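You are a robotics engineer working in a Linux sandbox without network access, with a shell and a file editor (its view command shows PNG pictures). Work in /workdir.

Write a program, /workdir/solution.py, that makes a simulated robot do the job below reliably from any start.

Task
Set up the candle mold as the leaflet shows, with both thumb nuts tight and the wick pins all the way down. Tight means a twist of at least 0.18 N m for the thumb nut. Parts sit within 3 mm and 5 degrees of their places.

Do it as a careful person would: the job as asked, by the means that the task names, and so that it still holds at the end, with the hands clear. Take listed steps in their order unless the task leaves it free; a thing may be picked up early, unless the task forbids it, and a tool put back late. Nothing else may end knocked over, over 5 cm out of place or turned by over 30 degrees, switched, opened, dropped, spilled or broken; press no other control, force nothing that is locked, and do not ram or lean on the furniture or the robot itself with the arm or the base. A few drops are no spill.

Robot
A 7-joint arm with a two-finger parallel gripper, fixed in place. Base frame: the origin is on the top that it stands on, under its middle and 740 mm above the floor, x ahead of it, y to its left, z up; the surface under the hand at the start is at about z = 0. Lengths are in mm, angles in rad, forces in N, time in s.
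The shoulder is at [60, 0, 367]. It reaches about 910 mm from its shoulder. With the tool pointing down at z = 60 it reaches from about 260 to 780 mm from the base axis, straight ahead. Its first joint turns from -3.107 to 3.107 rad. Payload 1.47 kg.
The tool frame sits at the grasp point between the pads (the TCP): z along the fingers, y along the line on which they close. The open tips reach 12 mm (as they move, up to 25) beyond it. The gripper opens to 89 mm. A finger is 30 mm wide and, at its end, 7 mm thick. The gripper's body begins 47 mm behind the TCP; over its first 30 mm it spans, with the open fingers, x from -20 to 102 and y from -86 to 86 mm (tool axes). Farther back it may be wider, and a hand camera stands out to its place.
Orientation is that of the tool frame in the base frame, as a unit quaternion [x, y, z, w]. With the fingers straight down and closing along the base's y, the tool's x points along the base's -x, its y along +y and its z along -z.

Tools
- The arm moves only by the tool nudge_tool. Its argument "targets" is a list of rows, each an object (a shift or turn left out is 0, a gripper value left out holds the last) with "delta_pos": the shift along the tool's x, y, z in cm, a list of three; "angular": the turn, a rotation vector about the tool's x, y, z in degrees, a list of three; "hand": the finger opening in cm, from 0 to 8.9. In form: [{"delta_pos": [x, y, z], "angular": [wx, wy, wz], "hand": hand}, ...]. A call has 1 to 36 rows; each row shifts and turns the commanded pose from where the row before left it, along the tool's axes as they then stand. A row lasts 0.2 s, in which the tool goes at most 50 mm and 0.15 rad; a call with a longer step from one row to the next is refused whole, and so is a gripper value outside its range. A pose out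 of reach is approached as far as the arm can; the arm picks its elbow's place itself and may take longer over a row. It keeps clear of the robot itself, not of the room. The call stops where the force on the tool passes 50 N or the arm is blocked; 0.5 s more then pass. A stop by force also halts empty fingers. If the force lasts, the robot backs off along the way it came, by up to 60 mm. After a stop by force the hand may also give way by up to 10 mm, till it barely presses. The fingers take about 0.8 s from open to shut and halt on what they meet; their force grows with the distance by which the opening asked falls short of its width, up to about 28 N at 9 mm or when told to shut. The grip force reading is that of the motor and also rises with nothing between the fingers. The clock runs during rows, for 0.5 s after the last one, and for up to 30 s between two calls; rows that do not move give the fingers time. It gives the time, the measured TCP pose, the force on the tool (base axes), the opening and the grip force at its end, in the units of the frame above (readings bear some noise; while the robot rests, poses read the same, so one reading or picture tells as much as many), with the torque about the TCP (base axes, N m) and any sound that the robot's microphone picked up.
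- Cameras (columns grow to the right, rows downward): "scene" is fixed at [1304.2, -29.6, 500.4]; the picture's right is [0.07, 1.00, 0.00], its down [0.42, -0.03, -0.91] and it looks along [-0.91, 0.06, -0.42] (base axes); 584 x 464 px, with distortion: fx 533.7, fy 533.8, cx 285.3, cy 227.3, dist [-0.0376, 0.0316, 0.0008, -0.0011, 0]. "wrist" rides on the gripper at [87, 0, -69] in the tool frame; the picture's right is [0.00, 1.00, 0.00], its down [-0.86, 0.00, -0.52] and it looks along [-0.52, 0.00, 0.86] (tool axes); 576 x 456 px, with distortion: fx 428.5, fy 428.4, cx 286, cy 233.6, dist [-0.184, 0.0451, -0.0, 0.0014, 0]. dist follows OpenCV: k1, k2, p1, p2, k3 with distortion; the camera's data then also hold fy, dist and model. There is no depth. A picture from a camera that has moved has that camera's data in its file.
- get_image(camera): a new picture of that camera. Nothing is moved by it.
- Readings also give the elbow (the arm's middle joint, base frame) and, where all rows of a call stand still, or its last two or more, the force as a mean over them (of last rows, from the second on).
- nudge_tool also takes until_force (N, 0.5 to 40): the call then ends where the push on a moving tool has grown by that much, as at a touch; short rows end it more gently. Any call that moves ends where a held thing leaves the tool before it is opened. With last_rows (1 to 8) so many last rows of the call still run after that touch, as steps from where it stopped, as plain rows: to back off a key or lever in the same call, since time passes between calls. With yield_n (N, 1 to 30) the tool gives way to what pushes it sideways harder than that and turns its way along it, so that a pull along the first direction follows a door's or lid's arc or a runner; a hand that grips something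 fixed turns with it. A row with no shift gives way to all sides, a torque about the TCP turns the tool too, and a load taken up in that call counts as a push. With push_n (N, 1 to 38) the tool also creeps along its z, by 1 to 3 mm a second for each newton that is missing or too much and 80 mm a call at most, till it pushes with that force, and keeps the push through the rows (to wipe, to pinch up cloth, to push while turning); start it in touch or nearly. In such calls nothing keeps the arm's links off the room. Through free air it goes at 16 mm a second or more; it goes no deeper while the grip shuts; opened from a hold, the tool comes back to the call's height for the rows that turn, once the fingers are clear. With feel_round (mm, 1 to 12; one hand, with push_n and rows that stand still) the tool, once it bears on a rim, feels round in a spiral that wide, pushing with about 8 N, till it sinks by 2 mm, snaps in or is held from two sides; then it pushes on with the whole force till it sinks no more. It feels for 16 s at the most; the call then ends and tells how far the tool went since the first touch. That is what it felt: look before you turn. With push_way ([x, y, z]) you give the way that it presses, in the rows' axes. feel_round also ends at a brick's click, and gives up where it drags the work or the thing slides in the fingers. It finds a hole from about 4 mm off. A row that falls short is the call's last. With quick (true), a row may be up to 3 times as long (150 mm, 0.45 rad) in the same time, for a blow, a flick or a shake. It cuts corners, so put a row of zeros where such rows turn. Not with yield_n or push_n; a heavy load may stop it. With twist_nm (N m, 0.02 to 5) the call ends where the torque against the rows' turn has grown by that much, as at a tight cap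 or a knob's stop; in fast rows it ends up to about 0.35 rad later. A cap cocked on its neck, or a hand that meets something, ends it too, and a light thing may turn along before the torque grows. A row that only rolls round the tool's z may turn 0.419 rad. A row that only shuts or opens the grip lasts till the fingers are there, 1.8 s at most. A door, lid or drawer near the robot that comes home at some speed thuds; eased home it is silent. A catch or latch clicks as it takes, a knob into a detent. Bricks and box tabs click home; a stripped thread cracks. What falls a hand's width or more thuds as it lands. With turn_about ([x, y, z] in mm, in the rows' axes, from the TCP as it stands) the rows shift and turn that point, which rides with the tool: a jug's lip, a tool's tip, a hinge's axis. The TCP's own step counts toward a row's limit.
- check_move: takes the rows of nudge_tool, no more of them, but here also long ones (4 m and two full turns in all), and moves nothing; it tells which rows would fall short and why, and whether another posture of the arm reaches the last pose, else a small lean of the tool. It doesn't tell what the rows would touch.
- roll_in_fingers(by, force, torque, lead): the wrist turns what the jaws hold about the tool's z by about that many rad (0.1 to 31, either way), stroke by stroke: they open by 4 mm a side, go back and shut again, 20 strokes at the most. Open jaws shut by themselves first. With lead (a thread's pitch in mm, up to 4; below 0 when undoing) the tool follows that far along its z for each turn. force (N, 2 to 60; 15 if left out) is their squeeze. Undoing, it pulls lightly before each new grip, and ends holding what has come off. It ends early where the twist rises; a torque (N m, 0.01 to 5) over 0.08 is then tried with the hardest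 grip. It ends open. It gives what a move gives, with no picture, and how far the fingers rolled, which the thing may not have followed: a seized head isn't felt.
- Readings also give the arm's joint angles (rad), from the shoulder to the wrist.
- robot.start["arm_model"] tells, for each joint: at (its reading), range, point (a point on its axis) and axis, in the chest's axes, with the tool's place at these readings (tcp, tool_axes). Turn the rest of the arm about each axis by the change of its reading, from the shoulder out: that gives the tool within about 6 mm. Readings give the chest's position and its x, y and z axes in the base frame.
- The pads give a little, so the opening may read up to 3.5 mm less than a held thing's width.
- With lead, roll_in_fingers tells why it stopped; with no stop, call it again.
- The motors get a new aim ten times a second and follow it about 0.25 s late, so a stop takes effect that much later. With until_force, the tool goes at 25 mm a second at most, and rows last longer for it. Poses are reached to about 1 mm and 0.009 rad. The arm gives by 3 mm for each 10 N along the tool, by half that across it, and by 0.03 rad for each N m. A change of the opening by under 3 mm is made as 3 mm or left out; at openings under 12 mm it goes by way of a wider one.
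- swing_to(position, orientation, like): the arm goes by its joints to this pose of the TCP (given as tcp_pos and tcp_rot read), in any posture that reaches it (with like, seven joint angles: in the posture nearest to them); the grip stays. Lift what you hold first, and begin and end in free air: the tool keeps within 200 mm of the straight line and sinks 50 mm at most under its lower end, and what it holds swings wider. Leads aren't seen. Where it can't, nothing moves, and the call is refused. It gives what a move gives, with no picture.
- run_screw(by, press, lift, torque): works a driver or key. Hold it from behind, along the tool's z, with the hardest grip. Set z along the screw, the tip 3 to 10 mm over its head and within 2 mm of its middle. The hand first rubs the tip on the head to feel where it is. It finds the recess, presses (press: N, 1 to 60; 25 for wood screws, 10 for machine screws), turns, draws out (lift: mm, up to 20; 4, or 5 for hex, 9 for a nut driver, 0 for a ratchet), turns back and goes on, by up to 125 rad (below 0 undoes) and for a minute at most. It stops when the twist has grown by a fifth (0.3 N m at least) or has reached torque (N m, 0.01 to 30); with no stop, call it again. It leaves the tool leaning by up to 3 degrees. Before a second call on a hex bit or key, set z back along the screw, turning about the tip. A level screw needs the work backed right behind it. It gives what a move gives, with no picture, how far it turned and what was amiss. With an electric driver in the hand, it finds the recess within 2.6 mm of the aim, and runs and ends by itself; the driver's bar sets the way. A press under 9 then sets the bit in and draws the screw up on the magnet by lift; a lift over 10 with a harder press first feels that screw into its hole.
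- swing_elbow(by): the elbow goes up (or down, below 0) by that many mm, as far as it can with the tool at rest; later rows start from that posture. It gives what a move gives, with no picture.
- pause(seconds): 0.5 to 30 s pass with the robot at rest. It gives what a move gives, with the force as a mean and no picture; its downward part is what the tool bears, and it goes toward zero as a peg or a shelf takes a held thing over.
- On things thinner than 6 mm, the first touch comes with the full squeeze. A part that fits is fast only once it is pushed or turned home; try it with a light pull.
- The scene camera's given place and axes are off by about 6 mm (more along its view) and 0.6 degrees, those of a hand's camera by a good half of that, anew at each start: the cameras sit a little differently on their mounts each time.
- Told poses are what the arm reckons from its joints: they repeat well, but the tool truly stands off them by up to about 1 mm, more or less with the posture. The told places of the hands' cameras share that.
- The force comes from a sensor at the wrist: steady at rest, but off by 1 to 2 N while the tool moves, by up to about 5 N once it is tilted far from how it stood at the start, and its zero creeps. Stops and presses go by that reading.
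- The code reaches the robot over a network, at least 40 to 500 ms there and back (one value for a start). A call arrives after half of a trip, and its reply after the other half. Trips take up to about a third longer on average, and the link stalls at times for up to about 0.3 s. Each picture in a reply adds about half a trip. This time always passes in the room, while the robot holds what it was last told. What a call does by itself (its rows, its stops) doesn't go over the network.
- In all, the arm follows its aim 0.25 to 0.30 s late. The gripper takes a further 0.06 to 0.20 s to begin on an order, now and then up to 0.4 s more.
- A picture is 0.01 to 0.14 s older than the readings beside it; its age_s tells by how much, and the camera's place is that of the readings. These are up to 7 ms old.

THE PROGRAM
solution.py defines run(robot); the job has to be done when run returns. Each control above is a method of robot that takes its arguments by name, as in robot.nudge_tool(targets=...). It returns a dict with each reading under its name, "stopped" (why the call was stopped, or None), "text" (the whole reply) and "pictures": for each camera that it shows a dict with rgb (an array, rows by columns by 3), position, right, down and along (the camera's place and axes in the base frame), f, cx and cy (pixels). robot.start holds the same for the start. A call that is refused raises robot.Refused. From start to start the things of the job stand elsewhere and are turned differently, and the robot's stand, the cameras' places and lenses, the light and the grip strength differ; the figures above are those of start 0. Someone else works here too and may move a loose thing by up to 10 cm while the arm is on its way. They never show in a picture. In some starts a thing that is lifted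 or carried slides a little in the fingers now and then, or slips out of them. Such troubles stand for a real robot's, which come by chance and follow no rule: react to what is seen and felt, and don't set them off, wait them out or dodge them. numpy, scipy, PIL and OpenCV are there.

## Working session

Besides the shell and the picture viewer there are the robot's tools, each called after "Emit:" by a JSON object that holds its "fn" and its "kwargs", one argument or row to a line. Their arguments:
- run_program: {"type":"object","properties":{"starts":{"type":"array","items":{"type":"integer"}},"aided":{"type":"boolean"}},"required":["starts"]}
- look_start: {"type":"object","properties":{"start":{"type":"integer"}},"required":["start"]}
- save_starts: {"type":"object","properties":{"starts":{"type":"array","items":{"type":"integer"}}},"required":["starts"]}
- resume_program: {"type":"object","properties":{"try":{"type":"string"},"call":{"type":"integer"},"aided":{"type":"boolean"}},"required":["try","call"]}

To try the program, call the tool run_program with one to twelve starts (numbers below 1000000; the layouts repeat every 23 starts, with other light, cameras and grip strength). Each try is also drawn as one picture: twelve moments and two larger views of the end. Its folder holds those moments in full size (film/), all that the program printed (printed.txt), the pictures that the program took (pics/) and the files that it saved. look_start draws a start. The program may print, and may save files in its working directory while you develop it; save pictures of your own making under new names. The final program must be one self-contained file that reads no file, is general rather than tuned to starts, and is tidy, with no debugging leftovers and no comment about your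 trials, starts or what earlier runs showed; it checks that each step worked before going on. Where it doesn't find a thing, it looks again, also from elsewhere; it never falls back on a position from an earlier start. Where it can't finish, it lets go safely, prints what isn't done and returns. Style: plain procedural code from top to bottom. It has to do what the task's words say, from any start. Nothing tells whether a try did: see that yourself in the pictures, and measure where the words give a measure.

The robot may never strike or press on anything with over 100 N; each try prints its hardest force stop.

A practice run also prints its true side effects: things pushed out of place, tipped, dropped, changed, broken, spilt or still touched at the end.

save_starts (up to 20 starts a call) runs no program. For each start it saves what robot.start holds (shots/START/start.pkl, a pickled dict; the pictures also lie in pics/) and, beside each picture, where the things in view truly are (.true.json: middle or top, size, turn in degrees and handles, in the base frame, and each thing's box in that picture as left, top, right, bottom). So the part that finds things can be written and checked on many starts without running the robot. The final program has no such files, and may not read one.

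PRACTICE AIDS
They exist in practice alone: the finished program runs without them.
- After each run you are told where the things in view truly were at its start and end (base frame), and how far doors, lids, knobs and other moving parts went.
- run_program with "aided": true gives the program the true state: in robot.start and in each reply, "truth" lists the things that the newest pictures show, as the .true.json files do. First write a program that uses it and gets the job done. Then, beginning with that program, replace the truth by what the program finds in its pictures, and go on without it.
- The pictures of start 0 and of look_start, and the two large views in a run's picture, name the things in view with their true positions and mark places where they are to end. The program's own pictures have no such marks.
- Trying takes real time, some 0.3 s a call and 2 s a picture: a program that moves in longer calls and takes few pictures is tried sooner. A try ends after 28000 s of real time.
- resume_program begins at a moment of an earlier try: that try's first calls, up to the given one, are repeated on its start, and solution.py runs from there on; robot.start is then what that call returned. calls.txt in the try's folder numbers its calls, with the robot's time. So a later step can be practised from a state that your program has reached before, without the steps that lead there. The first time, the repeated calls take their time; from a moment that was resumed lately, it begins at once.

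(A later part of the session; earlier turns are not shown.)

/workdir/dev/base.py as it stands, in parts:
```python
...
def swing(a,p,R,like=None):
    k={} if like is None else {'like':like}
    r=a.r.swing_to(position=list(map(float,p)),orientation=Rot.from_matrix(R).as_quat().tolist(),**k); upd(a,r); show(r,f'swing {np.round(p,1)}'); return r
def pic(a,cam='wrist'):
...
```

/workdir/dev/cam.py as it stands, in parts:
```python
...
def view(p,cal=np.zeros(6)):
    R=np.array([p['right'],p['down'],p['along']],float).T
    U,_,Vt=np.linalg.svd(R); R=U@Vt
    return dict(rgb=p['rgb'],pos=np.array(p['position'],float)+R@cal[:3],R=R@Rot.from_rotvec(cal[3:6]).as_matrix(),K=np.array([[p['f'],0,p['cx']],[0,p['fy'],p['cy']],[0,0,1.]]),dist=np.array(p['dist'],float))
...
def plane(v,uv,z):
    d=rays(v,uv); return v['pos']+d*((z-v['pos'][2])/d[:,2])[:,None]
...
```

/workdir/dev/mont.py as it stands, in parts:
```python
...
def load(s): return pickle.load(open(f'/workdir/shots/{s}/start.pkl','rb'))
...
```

```bash
mkdir -p /workdir/src && cd /workdir && cat > src/a_head.py <<'E'
"""Sets up the candle mold: three tubes, the wick bridge, two thumb nuts, three wick pins.

Lengths are in mm and angles in rad. A pose is a 4 x 4 matrix. A part's frame lies in
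the middle of its top with z up; the mold's frame lies on the bench under the square
plug, with x towards the hexagonal plug.
"""
import itertools

import cv2
import numpy as np
from scipy.ndimage import gaussian_filter1d, maximum_filter
from scipy.optimize import least_squares
from scipy.spatial.transform import Rotation

# The parts: number of sides (0 if round), half width between the fingers, height.
SIDES = {"round tube": 0, "square tube": 4, "hexagonal tube": 6, "bridge": 2, "nut": 0, "pin": 0}
HALF = {"round tube": 25.0, "square tube": 23.5, "hexagonal tube": 24.5,
        "bridge": 13.0, "nut": 13.5, "pin": 8.0}
HEIGHT = {"round tube": 66.0, "square tube": 66.0, "hexagonal tube": 66.0,
          "bridge": 14.0, "nut": 15.0, "pin": 105.0}
TUBE_WALL = 2.55
BRIDGE_HALF_LENGTH = 140.0
PIN_HEAD = 26.0
PIN_SHAFT_RADIUS = 1.75
PIN_TOP_IN_BLOCK = 111.0

# The mold.
TUBES = {"round tube": -72.0, "square tube": 0.0, "hexagonal tube": 72.0}
STUDS = (-125.0, 125.0)
BRIDGE_HOLES = {-125.0: 3.4, -72.0: 2.3, 0.0: 2.3, 72.0: 2.3, 125.0: 3.4}
PLATE = (144.4, 42.0, 16.0)
PLUG_TOP = 29.2
STUD_TOP = 104.0
BRIDGE_TOP = 96.0

# Pictures are balanced so that the bench has this colour. The weights of red, green
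# and blue below make a feature that falls from the inside of an outline to its outside.
BENCH_COLOUR = np.array([200.0, 150.0, 100.0])
RED = (1.0, -1.0, 0.0)
BLUE = (-1.0, 0.0, 1.0)
GREY = (-0.5, 0.0, 1.0)
YELLOW = (0.4, 0.4, -1.3)
HOLLOW = (0.0, -0.3, -0.7)
HOLE = (-0.3, -0.7, 0.0)
ANY_COLOUR = None

# How far a fit may take a part from its guessed pose: shifts, then turns, in its own axes.
STANDING = np.array([30.0, 30.0, 0.01, 1e-4, 1e-4, 0.5])
HELD = np.array([8.0, 1.0, 8.0, 0.01, 0.1, 0.02])


# ---------------------------------------------------------------- geometry

def frame(position=(0, 0, 0), turn=(0, 0, 0)):
    pose = np.eye(4)
    pose[:3, :3] = Rotation.from_rotvec(turn).as_matrix()
    pose[:3, 3] = position
    return pose


def level(x, y, z, yaw=0.0):
    return frame((x, y, z), (0, 0, yaw))


def raised(pose, by):
    return frame((0, 0, by)) @ pose


def carry(pose, points):
    return np.asarray(points, float) @ pose[:3, :3].T + pose[:3, 3]


def between(first, second):
    """The second pose in the frame of the first."""
    return np.linalg.inv(first) @ second


def turn_of(pose):
    return Rotation.from_matrix(pose[:3, :3]).as_rotvec()


def heading(pose):
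    return np.arctan2(-pose[0, 1], pose[1, 1])


def wrapped(angle, period=2 * np.pi):
    return (angle + period / 2) % period - period / 2


def apart(first, second):
    return np.linalg.norm(first[:2, 3] - second[:2, 3])


def ring(sides, half, z, x=0.0, steps=40):
    """Corners of a circle, or of a polygon that has flats towards +y and -y."""
    count = sides or steps
    radius = half / np.cos(np.pi / count) if sides else half
    angles = np.pi / 2 + (np.arange(count) + 0.5) * 2 * np.pi / count
    return np.c_[x + radius * np.cos(angles), radius * np.sin(angles), np.full(count, z)]


def rectangle(half_x, half_y, z):
    return np.array([[half_x, half_y, z], [-half_x, half_y, z],
                     [-half_x, -half_y, z], [half_x, -half_y, z]])


def finger_reach(opening):
    """How far the finger tips stand beyond the TCP; they swing on 55 mm links."""
    return np.sqrt(55.0 ** 2 - (opening / 2 - 9.0) ** 2) - 30.0


def hand_boxes(opening):
    """The hand as boxes (lowest corner, highest corner) in the tool frame, fingers first."""
    tip, inner = finger_reach(opening), opening / 2
    boxes = []
    for half_x, thickness, far, near in ((15, 7.5, 0, 13), (15, 16, 13, 48),
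                                         (18, 29, 48, 62), (15, 43, 62, 105)):
        boxes.append([[-half_x, inner, tip - near], [half_x, inner + thickness, tip - far]])
        boxes.append([[-half_x, -inner - thickness, tip - near], [half_x, -inner, tip - far]])
    boxes += [[[-24, -53, -77], [24, 53, -47]], [[-40, -53, -150], [40, 53, -77]],
              [[-48, -55, -300], [48, 55, -150]], [[66, -18, -100], [112, 18, -47]],
              [[24, -8, -135], [90, 8, -80]]]
    return np.array(boxes, float)

E
cat > src/b_vision.py <<'E'

# ---------------------------------------------------------------- pictures

def balanced(rgb):
    """The picture with its colour cast and brightness evened out against the bench."""
    image = rgb.astype(np.float32)
    pixels = image[::4, ::4].reshape(-1, 3) + 1
    warmth = np.log(pixels[:, :2] / pixels[:, 1:])
    wooden = pixels[(warmth[:, 0] > 0.08) & (warmth[:, 0] < 0.48) & (warmth[:, 1] > 0.24)
                    & (warmth[:, 1] < 0.75) & (pixels[:, 0] > 70)]
    if len(wooden) < 300:
        return image
    lighter = wooden[wooden[:, 1] >= np.percentile(wooden[:, 1], 30)]
    return image * (BENCH_COLOUR / np.median(lighter, axis=0)).astype(np.float32)


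def make_view(picture):
    pose = frame(picture["position"])
    axes = np.array([picture["right"], picture["down"], picture["along"]], float).T
    pose[:3, :3] = Rotation.from_matrix(axes).as_matrix()
    return {"image": balanced(picture["rgb"]), "told": pose, "pose": pose, "fingers": None,
            "focal": np.array([picture["f"], picture.get("fy", picture["f"])]),
            "middle": np.array([picture["cx"], picture["cy"]]),
            "lens": np.array(picture.get("dist", np.zeros(5)), float)}


def project(view, points):
    """Pixels of base-frame points; what lies far outside the view lands off the picture."""
    local = (points - view["pose"][:3, 3]) @ view["pose"][:3, :3]
    depth = np.maximum(local[..., 2], 1.0)
    x, y = local[..., 0] / depth, local[..., 1] / depth
    k1, k2, p1, p2, k3 = view["lens"]
    square = np.minimum(x * x + y * y, 1.7)
    gain = 1 + square * (k1 + square * (k2 + square * k3))
    bent = np.stack([x * gain + 2 * p1 * x * y * (square < 1.7) + p2 * (square + 2 * np.minimum(x * x, 1.7)),
                     y * gain + 2 * p2 * x * y * (square < 1.7) + p1 * (square + 2 * np.minimum(y * y, 1.7))], -1)
    return bent * view["focal"] + view["middle"]


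def sample(view, pixels, border=cv2.BORDER_REPLICATE):
    pixels = np.clip(pixels, -1000, 5000).astype(np.float32)
    return cv2.remap(view["image"], pixels[..., 0], pixels[..., 1], cv2.INTER_LINEAR,
                     borderMode=border, borderValue=tuple(BENCH_COLOUR))


def visible(view, points):
    """Which points are inside the picture and not behind a finger."""
    pixels = project(view, points)
    size = np.array(view["image"].shape[1::-1])
    seen = ((pixels > 4) & (pixels < size - 5)).all(axis=1)
    if view["fingers"] is not None:
        to_tool = np.linalg.inv(view["tool"])
        eye = carry(to_tool, view["pose"][:3, 3])
        rays = carry(to_tool, points) - eye + 1e-9
        cuts = (view["fingers"][:, :, None] - eye) / rays
        enter, leave = cuts.min(axis=1).max(axis=2), cuts.max(axis=1).min(axis=2)
        seen &= ~((enter < leave) & (enter < 1)).any(axis=0)
    return seen


def plan_view(view, centre, reach, z, step):
    """The picture laid onto the level plane at z, and each cell's place on that plane."""
    ticks = np.arange(-reach, reach + step / 2, step)
    x, y = np.meshgrid(centre[0] + ticks, centre[1] + ticks)
    cells = np.stack([x, y, np.full_like(x, z)], -1)
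    return sample(view, project(view, cells), cv2.BORDER_CONSTANT), cells


def log_ratio(image, first, second):
    return np.log((image[..., first] + 6) / (image[..., second] + 6))


def ramp(values, low, high):
    return np.clip((values - low) / (high - low), 0, 1).astype(np.float32)


def stencil(outlines, yaw, step, filled=True):
    """A kernel that takes the mean over these outlines, turned by yaw."""
    turned = [carry(level(0, 0, 0, yaw), outline)[:, :2] / step for outline in outlines]
    half = int(max(np.linalg.norm(outline, axis=1).max() for outline in turned)) + 2
    kernel = np.zeros((2 * half + 1, 2 * half + 1), np.uint8)
    corners = [np.round((outline + half) * 16).astype(np.int32) for outline in turned]
    if filled:
        cv2.fillPoly(kernel, corners, 255, cv2.LINE_AA, 4)
    else:
        cv2.polylines(kernel, corners, True, 255, 1, cv2.LINE_AA, 4)
    return kernel.astype(np.float32) / kernel.sum()


def mean_over(feature, outlines, yaw, step, filled=True):
    return cv2.filter2D(feature, -1, stencil(outlines, yaw, step, filled))


def peaks(scores, yaws, cells, floor, count, spacing):
    """Level poses at the highest peaks of score maps, which are one for each yaw."""
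    scores = np.array(scores)
    best = scores.max(axis=0)
    rows, columns = np.nonzero((best == maximum_filter(best, spacing)) & (best > floor))
    order = np.argsort(-best[rows, columns])[:count]
    return [level(*cells[row, column], yaws[scores[:, row, column].argmax()])
            for row, column in zip(rows[order], columns[order])]


# ---------------------------------------------------------------- fitting outlines

def silhouette(corners, eye):
    """The corners of a convex body that form its outline as seen from the eye."""
    ahead = corners.mean(axis=0) - eye
    axes = np.linalg.svd(ahead[None])[2]
    local = (corners - eye) @ axes.T
    flat = (1000 * local[:, 1:] / local[:, :1]).astype(np.float32)
    return corners[cv2.convexHull(flat, returnPoints=False).ravel()]


def closed(corners, colour):
    """An outline: the starts and ends of its stretches, a point inside, its colour."""
    return corners, np.roll(corners, -1, axis=0), corners.mean(axis=0), colour


def plate_outline(eye):
    """The edges of the plate's top that face away from the eye."""
    starts, ends, inside, colour = closed(rectangle(*PLATE), BLUE)
    middles = (starts + ends) / 2
    far = ((middles - inside) * (eye - middles)).sum(axis=1) < 0
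    return starts[far], ends[far], inside, colour


def outlines_of(kind, eye):
    """What shows of a part, in its own frame."""
    if kind == "plate":
        return [plate_outline(eye)]
    if kind == "mold":
        outlines = [plate_outline(eye)]
        for tube, x in TUBES.items():
            half = HALF[tube] - 3.0
            corners = np.vstack([ring(SIDES[tube], half, PLATE[2], x),
                                 ring(SIDES[tube], half, PLUG_TOP - 3.6, x),
                                 ring(SIDES[tube], half - 1.9, PLUG_TOP, x)])
            outlines.append(closed(silhouette(corners, eye), RED))
        return outlines
    half = HALF[kind]
    if kind in TUBES:
        return [closed(ring(SIDES[kind], half - TUBE_WALL, 0), HOLLOW),
                closed(ring(SIDES[kind], half, 0), GREY)]
    if kind == "bridge":
        return [closed(rectangle(BRIDGE_HALF_LENGTH, half, 0), ANY_COLOUR)] + [
            closed(ring(0, radius, 0, x, 16), HOLE) for x, radius in BRIDGE_HOLES.items()]
    if kind == "nut":
        corners = np.vstack([ring(0, half, 0), ring(0, half, -HEIGHT[kind])])
        return [closed(silhouette(corners, eye), YELLOW), closed(ring(0, 3.1, 0, 0, 20), HOLE)]
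    corners = np.vstack([ring(0, half - 2, 0), ring(0, half, -3.5), ring(0, half, -PIN_HEAD)])
    return [closed(silhouette(corners, eye), YELLOW)]


def find_edges(view, kind, pose, reach):
    """Looks across the part's expected outline for the real one, up to reach pixels away.

    Returns the outline's visible points, their normals and found pixels in the picture,
    whether an edge was found at each, and the share of the outline that is visible.
    """
    eye = carry(np.linalg.inv(pose), view["pose"][:3, 3])
    spacing = 3 * np.linalg.norm(eye) / view["focal"][0]
    offsets = np.arange(-reach - 1.5, reach + 1.6, 0.25)
    parts, total = [], 0
    for starts, ends, inside, colour in outlines_of(kind, eye):
        counts = np.maximum(1, np.linalg.norm(ends - starts, axis=1) // spacing).astype(int)
        along = np.repeat(ends - starts, counts, axis=0)
        shares = np.concatenate([(np.arange(count) + 0.5) / count for count in counts] + [[]])
        points = np.repeat(starts, counts, axis=0) + along * shares[:, None]
        total += len(points)
        seen = visible(view, carry(pose, points))
        if not seen.any():
            continue
        points, along = points[seen], along[seen]
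        pixels = project(view, carry(pose, points))
        tangents = project(view, carry(pose, points + 1e-3 * along)) - pixels
        tangents /= np.linalg.norm(tangents, axis=1, keepdims=True) + 1e-12
        outward = project(view, carry(pose, points + 1e-3 * (points - inside))) - pixels
        normals = tangents[:, ::-1] * [1, -1]
        normals *= np.sign((normals * outward).sum(axis=1, keepdims=True))
        lines = pixels[:, None] + offsets[:, None] * normals[:, None]
        profiles = sum(sample(view, lines + side * tangents[:, None]) for side in (-0.8, 0, 0.8)) / 3
        slopes = -4 * gaussian_filter1d(profiles, 2.5, axis=1, order=1, mode="nearest")
        fall = np.linalg.norm(slopes, axis=2) / 1.5 if colour is ANY_COLOUR else slopes @ np.array(colour)
        crests = (fall[:, 1:-1] >= fall[:, :-2]) & (fall[:, 1:-1] > fall[:, 2:]) & (abs(offsets[1:-1]) <= reach)
        at = (fall[:, 1:-1] * crests).argmax(axis=1) + 1
        before, top, after = (fall[np.arange(len(at)), at + shift] for shift in (-1, 0, 1))
        shift = offsets[at] + 0.125 * np.clip((after - before) / (2 * top - before - after + 1e-6), -1, 1)
        found = (top > 3.5) & (abs(offsets[at]) <= reach)
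        parts.append((points, normals, pixels + shift[:, None] * normals, found))
    if not parts:
        return np.zeros((0, 3)), np.zeros((0, 2)), np.zeros((0, 2)), np.zeros(0, bool), 0.0
    points, normals, pixels, found = (np.concatenate(column) for column in zip(*parts))
    return points, normals, pixels, found, len(points) / total


def misfit(view, pose, edges):
    points, normals, pixels = edges[:3]
    return ((project(view, carry(pose, points)) - pixels) * normals).sum(axis=1)


def softened(residuals, scale):
    """Residuals whose squares grow only slowly beyond the scale, so that strays count little."""
    return np.sign(residuals) * np.sqrt(np.log1p((residuals / scale) ** 2))


def fit_part(view, kind, guess, slack, reaches=(5, 3, 2)):
    """The pose at which the part's outline lies on the picture's edges.

    Also returns the share of the visible outline that fits, and the share that is visible.
    """
    change = np.zeros(6)
    for reach in reaches:
        edges = find_edges(view, kind, guess @ frame(change[:3], change[3:]), reach)
        found = edges[3]
        if found.sum() < 12:
            return guess, 0.0, edges[4]

        def residuals(scaled):
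            trial = scaled * slack
            errors = misfit(view, guess @ frame(trial[:3], trial[3:]), edges)[found]
            return np.r_[softened(errors, reach / 3), scaled]

        change = least_squares(residuals, change / slack, method="lm", xtol=1e-4, ftol=1e-4).x * slack
    pose = guess @ frame(change[:3], change[3:])
    return pose, np.mean(found & (abs(misfit(view, pose, edges)) < 0.9)), edges[4]


# ---------------------------------------------------------------- finding things

def guess_mold(view, centre, reach):
    """Where three red plugs stand in a row on a blue plate."""
    step = 3.0
    plan, cells = plan_view(view, centre, reach, 23.0, step)
    red = ramp(log_ratio(plan, 0, 1), 0.5, 0.75)
    blue = ramp(log_ratio(plan, 2, 0), -0.25, 0.0)
    plugs = [ring(0, 19, 0, x) for x in TUBES.values()]
    plate = [rectangle(135, 33, 0)]
    yaws = np.radians(np.arange(0, 180, 4))
    scores = [(mean_over(red, plugs, yaw, step) - mean_over(red, plate, yaw, step, False))
              * mean_over(blue, plate, yaw, step, False) for yaw in yaws]
    return [raised(pose, -23.0) for pose in peaks(scores, yaws, cells, 0.15, 1, 25)]


def guess_tubes(view, kind, centre, reach, top):
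    """Where a thin grey rim of this shape shows."""
    step = 1.25
    plan, cells = plan_view(view, centre, reach, top, step)
    shape = cv2.getStructuringElement(cv2.MORPH_ELLIPSE, (7, 7))
    rims = ramp(cv2.morphologyEx(plan @ np.float32(GREY), cv2.MORPH_TOPHAT, shape), 4, 25)
    dark = ramp(plan[..., 2], 130, 70)
    sides, half = SIDES[kind], HALF[kind]
    yaws = np.radians(np.arange(0, 360 / sides, 5)) if sides else [0.0]
    inside = mean_over(dark, [ring(0, 15, 0)], 0, step)
    scores = [inside * mean_over(rims, [ring(sides, half - TUBE_WALL / 2, 0)], yaw, step, False)
              for yaw in yaws]
    return peaks(scores, yaws, cells, 0.25, 3, 25)


def guess_bridge(view, centre, reach, top):
    """Where dark dots on brown wood are spaced like the bridge's holes."""
    step = 1.0
    plan, cells = plan_view(view, centre, reach + BRIDGE_HALF_LENGTH, top, step)
    around = np.dstack([mean_over(plan[..., channel], [ring(0, 7, 0)], 0, step, False) for channel in range(3)])
    closing = cv2.morphologyEx(plan[..., 0], cv2.MORPH_CLOSE, np.ones((11, 11), np.uint8))
    darkness = 1 - cv2.GaussianBlur(plan[..., 0], (0, 0), 0.9) / (np.minimum(around[..., 0], closing) + 5)
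    brown = (abs(log_ratio(around, 0, 1) - 0.34) < 0.18) & (abs(log_ratio(around, 1, 2) - 0.25) < 0.22)
    dots = np.array([pose[:2, 3] for pose in peaks([darkness * brown], [0.0], cells, 0.33, 40, 11)])
    holes = np.array(list(BRIDGE_HOLES))
    guesses = []
    for first, second in itertools.combinations(dots, 2):
        length = np.linalg.norm(second - first)
        along = (second - first) / length
        for one, other in itertools.combinations(holes, 2):
            if abs(length - (other - one)) < 2 + 0.015 * length:
                middle = (first + second) / 2 - along * (one + other) / 2
                gaps = np.linalg.norm((middle + holes[:, None] * along)[:, None] - dots, axis=2).min(axis=1)
                if (gaps < 3).sum() >= 3:
                    guesses.append((np.minimum(gaps, 5).sum(), *middle, np.arctan2(along[1], along[0])))
    return [level(x, y, top, yaw) for _, x, y, yaw in sorted(guesses)[:2]]


def guess_yellow(view, kind, centre, reach, top):
    """Where a yellow spot as large as a nut or a pin's head shows."""
    step, depth = 1.25, 5.0 if kind == "nut" else 13.0
    plan, cells = plan_view(view, centre, reach, top - depth, step)
    yellow = ramp(log_ratio(plan, 1, 2), 0.62, 0.85) * ramp(log_ratio(plan, 0, 1), 0.75, 0.6)
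    score = mean_over(yellow, [ring(0, HALF[kind] + 2, 0)], 0, step)
    spots = peaks([cv2.GaussianBlur(score, (0, 0), 2)], [0.0], cells, 0.3, 8, 11)
    return [raised(pose, depth) for pose in spots]


def find_standing(view, kind, centre, reach):
    """The parts of a kind that stand within reach of the centre, as (quality, pose)."""
    top = PIN_TOP_IN_BLOCK if kind == "pin" else HEIGHT[kind]
    if kind in TUBES:
        guesses = guess_tubes(view, kind, centre, reach, top)
    elif kind == "bridge":
        guesses = guess_bridge(view, centre, reach, top)
    else:
        guesses = guess_yellow(view, kind, centre, reach, top)
    found = []
    for guess in guesses:
        scale = view["focal"][0] / np.linalg.norm(guess[:3, 3] - view["pose"][:3, 3])
        widest = max(2.5, (2 if kind in TUBES else 4) * scale)
        pose, fitting, shown = fit_part(view, kind, guess, STANDING, (widest, (widest + 2) / 2, 2))
        if fitting > MIN_FIT[kind] and shown > 0.5:
            found.append((fitting * shown * min(scale, 2), pose))
    return sorted(found, key=lambda item: -item[0])

E
sed -i 's/^HELD = .*/&\nMIN_FIT = {"round tube": 0.7, "square tube": 0.7, "hexagonal tube": 0.7, "bridge": 0.5, "nut": 0.7, "pin": 0.7}/' src/a_head.py
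cat > dev/lib.py <<'E'
import glob,json,pickle,sys,time,os
import numpy as np, cv2
np.set_printoptions(suppress=True,precision=2,linewidth=200)
exec(''.join(open(f).read() for f in sorted(glob.glob('/workdir/src/[a-y]_*.py'))))
def loadpic(f):
    j=json.load(open(f[:-4]+'.json')); j['rgb']=cv2.imread(f)[:,:,::-1].copy(); return j
def start(s): return pickle.load(open(f'/workdir/shots/{s}/start.pkl','rb'))
NAMES={'round mold tube':'round tube','square mold tube':'square tube','hexagonal mold tube':'hexagonal tube','wick bridge':'bridge','wick pin':'pin','thumb nut':'nut'}
def truth(s): return [(NAMES[t['name']],np.array(t['centre']),t['yaw']) for t in json.load(open(f'/workdir/shots/{s%23}/pics/000_scene.true.json'))['things'] if t['name'] in NAMES]
def overlay(view,kind,pose,k=2,reach=2):
    im=cv2.resize(np.clip(view['image'],0,255).astype(np.uint8)[...,::-1],None,fx=k,fy=k,interpolation=cv2.INTER_CUBIC)
    e=find_edges(view,kind,pose,reach); m=misfit(view,pose,e)
    for p,f,r in zip(project(view,carry(pose,e[0])),e[3],m):
        cv2.circle(im,(int((p[0]+.5)*k*4-2),int((p[1]+.5)*k*4-2)),4,(0,255,0) if f and abs(r)<.9 else (255,0,255),-1,cv2.LINE_AA,2)
    return im
E
cat > dev/t1.py <<'E'
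exec(open('/workdir/dev/lib.py').read())
for k in MIN_FIT: MIN_FIT[k]=.35
for s in range(40):
    d=start(s); T=truth(s); t0=time.time()
    pins=[c for k,c,y in T if k=='pin']; 
    g=guess_mold(make_view(d['pictures']['scene']),(300,150),750)
    out=f'{s} mold '+(f"{g[0][:2,3].round()} d={np.linalg.norm(g[0][:2,3]-np.mean(pins,0)[:2]):.0f}" if g else 'NONE')
    v=make_view(d['pictures']['wrist']); tool=frame(d['tcp_pos'],Rotation.from_quat(d['tcp_rot']).as_rotvec()); v['tool']=tool; v['fingers']=hand_boxes(88.8)[:8]
    for kind in SIDES:
        res=find_standing(v,kind,v['pose'][:2,3]+[270,0],400)
        tr=[c for k,c,y in T if k==kind]; hit=set()
        for q,p in res:
            ds=[np.linalg.norm(p[:2,3]-c[:2]) for c in tr]; _,f,sh=fit_part(v,kind,p,STANDING,(2,))
            out+=f' {kind[0]}{"" if min(ds)<15 else "!!FP"}:{f:.2f}'
            if min(ds)<15: hit.add(int(np.argmin(ds)))
        for i,c in enumerate(tr):
            if i not in hit and visible(v,np.array([[c[0]+a,c[1]+b,111 if kind=='pin' else c[2]*2] for a in(-12,12) for b in (-12,12)])).all(): out+=f' MISS-{kind}'
    print(out,f'{time.time()-t0:.1f}s')
E
python3 dev/t1.py
```

```text
0 mold [471.  84.] d=283 b:0.76 b:0.76 n:0.85 n:0.74 p!!FP:0.39 3.5s
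1 mold [507. 150.] d=324 r:0.97 r!!FP:0.60 r!!FP:0.36 s:1.00 s!!FP:0.38 h:1.00 h!!FP:0.69 b:0.89 b:0.89 p:0.89 3.5s
2 mold [ 483. -153.] d=304 s:1.00 b:0.42 b:0.42 n:0.75 n:0.71 p!!FP:0.48 3.4s
3 mold [297. 438.] d=290 n:0.74 p:0.98 p:0.94 p:0.81 3.3s
4 mold [297. 456.] d=308 r!!FP:0.39 s:1.00 n:0.96 n:0.85 n!!FP:0.38 p:0.88 p:0.89 p:0.84 p!!FP:0.38 p!!FP:0.31 3.5s
5 mold [291. 369.] d=321 r!!FP:0.33 r!!FP:0.66 s:1.00 s!!FP:0.38 h:1.00 n:0.90 n:0.74 p:0.76 p!!FP:0.35 3.5s
6 mold [351. 285.] d=302 r!!FP:0.44 s:1.00 n:0.74 n:0.74 p:0.86 p!!FP:0.41 p!!FP:0.39 3.4s
7 mold [294. 546.] d=298 r!!FP:0.60 r:1.00 h:1.00 h!!FP:0.62 b:0.84 b:0.84 n:0.81 n:0.71 p!!FP:0.50 3.2s
8 mold [201. 522.] d=332 n:0.82 p!!FP:0.52 2.7s
9 mold [465.  81.] d=289 b:0.98 b:0.98 n:0.71 n:0.63 n!!FP:0.42 p:0.70 p:0.78 p:0.83 p!!FP:0.38 2.9s
10 mold [378. 165.] d=280 n:0.76 n:0.88 n!!FP:0.38 p:0.82 p:0.77 2.9s
11 mold [384. 276.] d=272 b:0.99 b:0.99 n:0.76 n:0.74 n!!FP:0.47 n!!FP:0.47 n!!FP:0.36 p:0.83 p:0.96 p:0.85 p!!FP:0.38 p!!FP:0.41 3.5s
12 mold [303. 450.] d=301 r:0.92 r!!FP:0.46 r!!FP:0.49 s:0.90 s!!FP:0.35 h:0.87 h!!FP:0.50 h!!FP:0.61 b:0.83 b:0.83 n:0.84 p:0.88 p!!FP:0.39 3.5s
13 mold [396. 276.] d=309 r:1.00 r!!FP:0.68 r!!FP:0.45 s:1.00 h:1.00 h!!FP:0.56 h!!FP:0.44 b:0.97 b:0.97 n:0.76 p!!FP:0.43 3.5s
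14 mold [462. -45.] d=293 r!!FP:0.53 r!!FP:0.42 s:1.00 h:0.78 b:0.94 b:0.94 n:0.88 n:0.85 n!!FP:0.45 p:0.81 p:0.91 p:0.74 3.6s
15 mold [237. 516.] d=319 r:1.00 r!!FP:0.54 s:1.00 h!!FP:0.61 h!!FP:0.43 b:0.86 b:0.86 n:0.93 n!!FP:0.39 n!!FP:0.41 p:0.84 p:0.83 p:0.85 p!!FP:0.39 3.5s
16 mold [228. 510.] d=314 r:1.00 r!!FP:0.62 h:0.99 h!!FP:0.48 b:0.96 b:0.96 n:0.96 n:0.79 n!!FP:0.36 p:0.86 p:0.83 p!!FP:0.36 3.5s
17 mold [345. 291.] d=307 b:0.99 b:0.99 p:0.76 p:0.81 p:0.41 3.4s
18 mold [ 615. -228.] d=319 r:0.54 r!!FP:0.41 r!!FP:0.50 s:0.60 h:0.52 h!!FP:0.53 h!!FP:0.53 MISS-bridge n:0.69 p!!FP:0.41 3.6s
19 mold [459. 282.] d=295 b:0.88 b:0.88 n:0.74 n:0.72 n!!FP:0.39 n!!FP:0.52 n!!FP:0.50 p:0.80 p:0.79 p:0.83 3.6s
20 mold [ 459. -297.] d=311 r!!FP:0.69 h:1.00 b:0.99 b:0.99 n:0.89 p:0.92 p:0.95 3.5s
21 mold [399. 234.] d=304 b:0.98 b:0.98 p:0.88 3.2s
22 mold [417. 255.] d=284 b:0.99 b:0.99 n:0.74 n:0.72 3.3s
23 mold [465.  84.] d=289 r!!FP:0.40 s:1.00 n!!FP:0.38 n!!FP:0.39 MISS-nut p:0.74 p:0.83 p:0.85 3.5s
24 mold [534. 126.] d=319 r!!FP:0.39 r:0.78 s:1.00 h!!FP:0.40 h!!FP:0.59 3.4s
25 mold [ 510. -162.] d=277 r!!FP:0.46 h:0.97 n:0.62 MISS-nut 3.4s
26 mold [306. 456.] d=307 3.2s
27 mold [300. 441.] d=292 r!!FP:0.47 s:1.00 n:1.00 n:1.00 p:1.00 p:1.00 p:1.00 p!!FP:0.48 p!!FP:0.50 3.5s
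28 mold [297. 336.] d=288 n:1.00 n:0.91 n!!FP:0.40 n!!FP:0.42 p:1.00 p:1.00 p:0.88 p!!FP:0.55 p!!FP:0.46 3.3s
29 mold [336. 312.] d=314 r!!FP:0.29 s:1.00 n:0.72 n:0.73 p!!FP:0.41 3.0s
30 mold [309. 546.] d=296 r!!FP:0.41 s:1.00 h!!FP:0.39 n:0.99 p:1.00 p:1.00 p:0.98 p!!FP:0.50 3.0s
31 mold [234. 510.] d=313 b:0.82 b:0.82 n:0.71 p:0.82 p!!FP:0.38 2.9s
32 mold [456. 102.] d=295 b:0.99 b:0.99 n:0.88 n!!FP:0.50 n!!FP:0.52 MISS-nut p:0.83 p:0.96 p:0.92 p!!FP:0.45 2.9s
33 mold [372. 165.] d=286 r:1.00 r!!FP:0.54 h:1.00 h!!FP:0.53 n:0.75 n:0.58 p:1.00 2.9s
34 mold [372. 285.] d=282 b:0.85 b:0.85 n:0.85 n:0.71 n!!FP:0.47 n!!FP:0.39 n!!FP:0.41 p:0.79 p:0.90 p:0.72 2.9s
35 mold [306. 456.] d=307 n:1.00 n!!FP:0.38 p!!FP:0.53 2.8s
36 mold [399. 303.] d=302 s:0.99 n:0.72 n:0.71 n!!FP:0.34 p:0.78 p:0.70 p:0.73 p!!FP:0.36 2.9s
37 mold [477. -30.] d=291 r!!FP:0.57 h:1.00 n:0.90 n:0.80 n!!FP:0.44 p:0.69 p:0.78 p!!FP:0.36 p!!FP:0.41 p:0.39 2.8s
38 mold [234. 510.] d=313 r:1.00 r!!FP:0.41 s:1.00 s!!FP:0.36 h!!FP:0.59 h!!FP:0.39 b:0.91 b:0.91 n:0.74 p:0.80 p:0.80 p:0.83 2.9s
39 mold [249. 486.] d=287 n:1.00 n:0.88 n!!FP:0.45 p!!FP:0.43 p!!FP:0.46 2.9s
```

```bash
cd /workdir; ls; ls src dev runs; cat src/a_head.py
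```

```text
dev
pics
runs
shots
solution.py
src
start0
view
dev:
ba0.py
ba1.py
base.py
cal0.npy
cam.py
lat.py
lib.py
m2.py
m3.py
mont.py
sheet.py
t1.py
tab.py
zoom.py

runs:
002_start1
004_start0
005_start0
006_start0
007_start0
008_start0
009_start0

src:
a_head.py
b_vision.py
"""Sets up the candle mold: three tubes, the wick bridge, two thumb nuts, three wick pins.

Lengths are in mm and angles in rad. A pose is a 4 x 4 matrix. A part's frame lies in
the middle of its top with z up; the mold's frame lies on the bench under the square
plug, with x towards the hexagonal plug.
"""
import itertools

import cv2
import numpy as np
from scipy.ndimage import gaussian_filter1d, maximum_filter
from scipy.optimize import least_squares
from scipy.spatial.transform import Rotation

# The parts: number of sides (0 if round), half width between the fingers, height.
SIDES = {"round tube": 0, "square tube": 4, "hexagonal tube": 6, "bridge": 2, "nut": 0, "pin": 0}
HALF = {"round tube": 25.0, "square tube": 23.5, "hexagonal tube": 24.5,
        "bridge": 13.0, "nut": 13.5, "pin": 8.0}
HEIGHT = {"round tube": 66.0, "square tube": 66.0, "hexagonal tube": 66.0,
          "bridge": 14.0, "nut": 15.0, "pin": 105.0}
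TUBE_WALL = 2.55
BRIDGE_HALF_LENGTH = 140.0
PIN_HEAD = 26.0
PIN_SHAFT_RADIUS = 1.75
PIN_TOP_IN_BLOCK = 111.0

# The mold.
TUBES = {"round tube": -72.0, "square tube": 0.0, "hexagonal tube": 72.0}
STUDS = (-125.0, 125.0)
BRIDGE_HOLES = {-125.0: 3.4, -72.0: 2.3, 0.0: 2.3, 72.0: 2.3, 125.0: 3.4}
PLATE = (144.4, 42.0, 16.0)
PLUG_TOP = 29.2
STUD_TOP = 104.0
BRIDGE_TOP = 96.0

# Pictures are balanced so that the bench has this colour. The weights of red, green
# and blue below make a feature that falls from the inside of an outline to its outside.
BENCH_COLOUR = np.array([200.0, 150.0, 100.0])
RED = (1.0, -1.0, 0.0)
BLUE = (-1.0, 0.0, 1.0)
GREY = (-0.5, 0.0, 1.0)
YELLOW = (0.4, 0.4, -1.3)
HOLLOW = (0.0, -0.3, -0.7)
HOLE = (-0.3, -0.7, 0.0)
ANY_COLOUR = None

# How far a fit may take a part from its guessed pose: shifts, then turns, in its own axes.
STANDING = np.array([30.0, 30.0, 0.01, 1e-4, 1e-4, 0.5])
HELD = np.array([8.0, 1.0, 8.0, 0.01, 0.1, 0.02])
MIN_FIT = {"round tube": 0.7, "square tube": 0.7, "hexagonal tube": 0.7, "bridge": 0.5, "nut": 0.7, "pin": 0.7}


# ---------------------------------------------------------------- geometry

def frame(position=(0, 0, 0), turn=(0, 0, 0)):
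    pose = np.eye(4)
    pose[:3, :3] = Rotation.from_rotvec(turn).as_matrix()
    pose[:3, 3] = position
    return pose


def level(x, y, z, yaw=0.0):
    return frame((x, y, z), (0, 0, yaw))


def raised(pose, by):
    return frame((0, 0, by)) @ pose


def carry(pose, points):
    return np.asarray(points, float) @ pose[:3, :3].T + pose[:3, 3]


def between(first, second):
    """The second pose in the frame of the first."""
    return np.linalg.inv(first) @ second


def turn_of(pose):
    return Rotation.from_matrix(pose[:3, :3]).as_rotvec()


def heading(pose):
    return np.arctan2(-pose[0, 1], pose[1, 1])


def wrapped(angle, period=2 * np.pi):
    return (angle + period / 2) % period - period / 2


def apart(first, second):
    return np.linalg.norm(first[:2, 3] - second[:2, 3])


def ring(sides, half, z, x=0.0, steps=40):
    """Corners of a circle, or of a polygon that has flats towards +y and -y."""
    count = sides or steps
    radius = half / np.cos(np.pi / count) if sides else half
    angles = np.pi / 2 + (np.arange(count) + 0.5) * 2 * np.pi / count
    return np.c_[x + radius * np.cos(angles), radius * np.sin(angles), np.full(count, z)]


def rectangle(half_x, half_y, z):
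    return np.array([[half_x, half_y, z], [-half_x, half_y, z],
                     [-half_x, -half_y, z], [half_x, -half_y, z]])


def finger_reach(opening):
    """How far the finger tips stand beyond the TCP; they swing on 55 mm links."""
    return np.sqrt(55.0 ** 2 - (opening / 2 - 9.0) ** 2) - 30.0


def hand_boxes(opening):
    """The hand as boxes (lowest corner, highest corner) in the tool frame, fingers first."""
    tip, inner = finger_reach(opening), opening / 2
    boxes = []
    for half_x, thickness, far, near in ((15, 7.5, 0, 13), (15, 16, 13, 48),
                                         (18, 29, 48, 62), (15, 43, 62, 105)):
        boxes.append([[-half_x, inner, tip - near], [half_x, inner + thickness, tip - far]])
        boxes.append([[-half_x, -inner - thickness, tip - near], [half_x, -inner, tip - far]])
    boxes += [[[-24, -53, -77], [24, 53, -47]], [[-40, -53, -150], [40, 53, -77]],
              [[-48, -55, -300], [48, 55, -150]], [[66, -18, -100], [112, 18, -47]],
              [[24, -8, -135], [90, 8, -80]]]
    return np.array(boxes, float)
```

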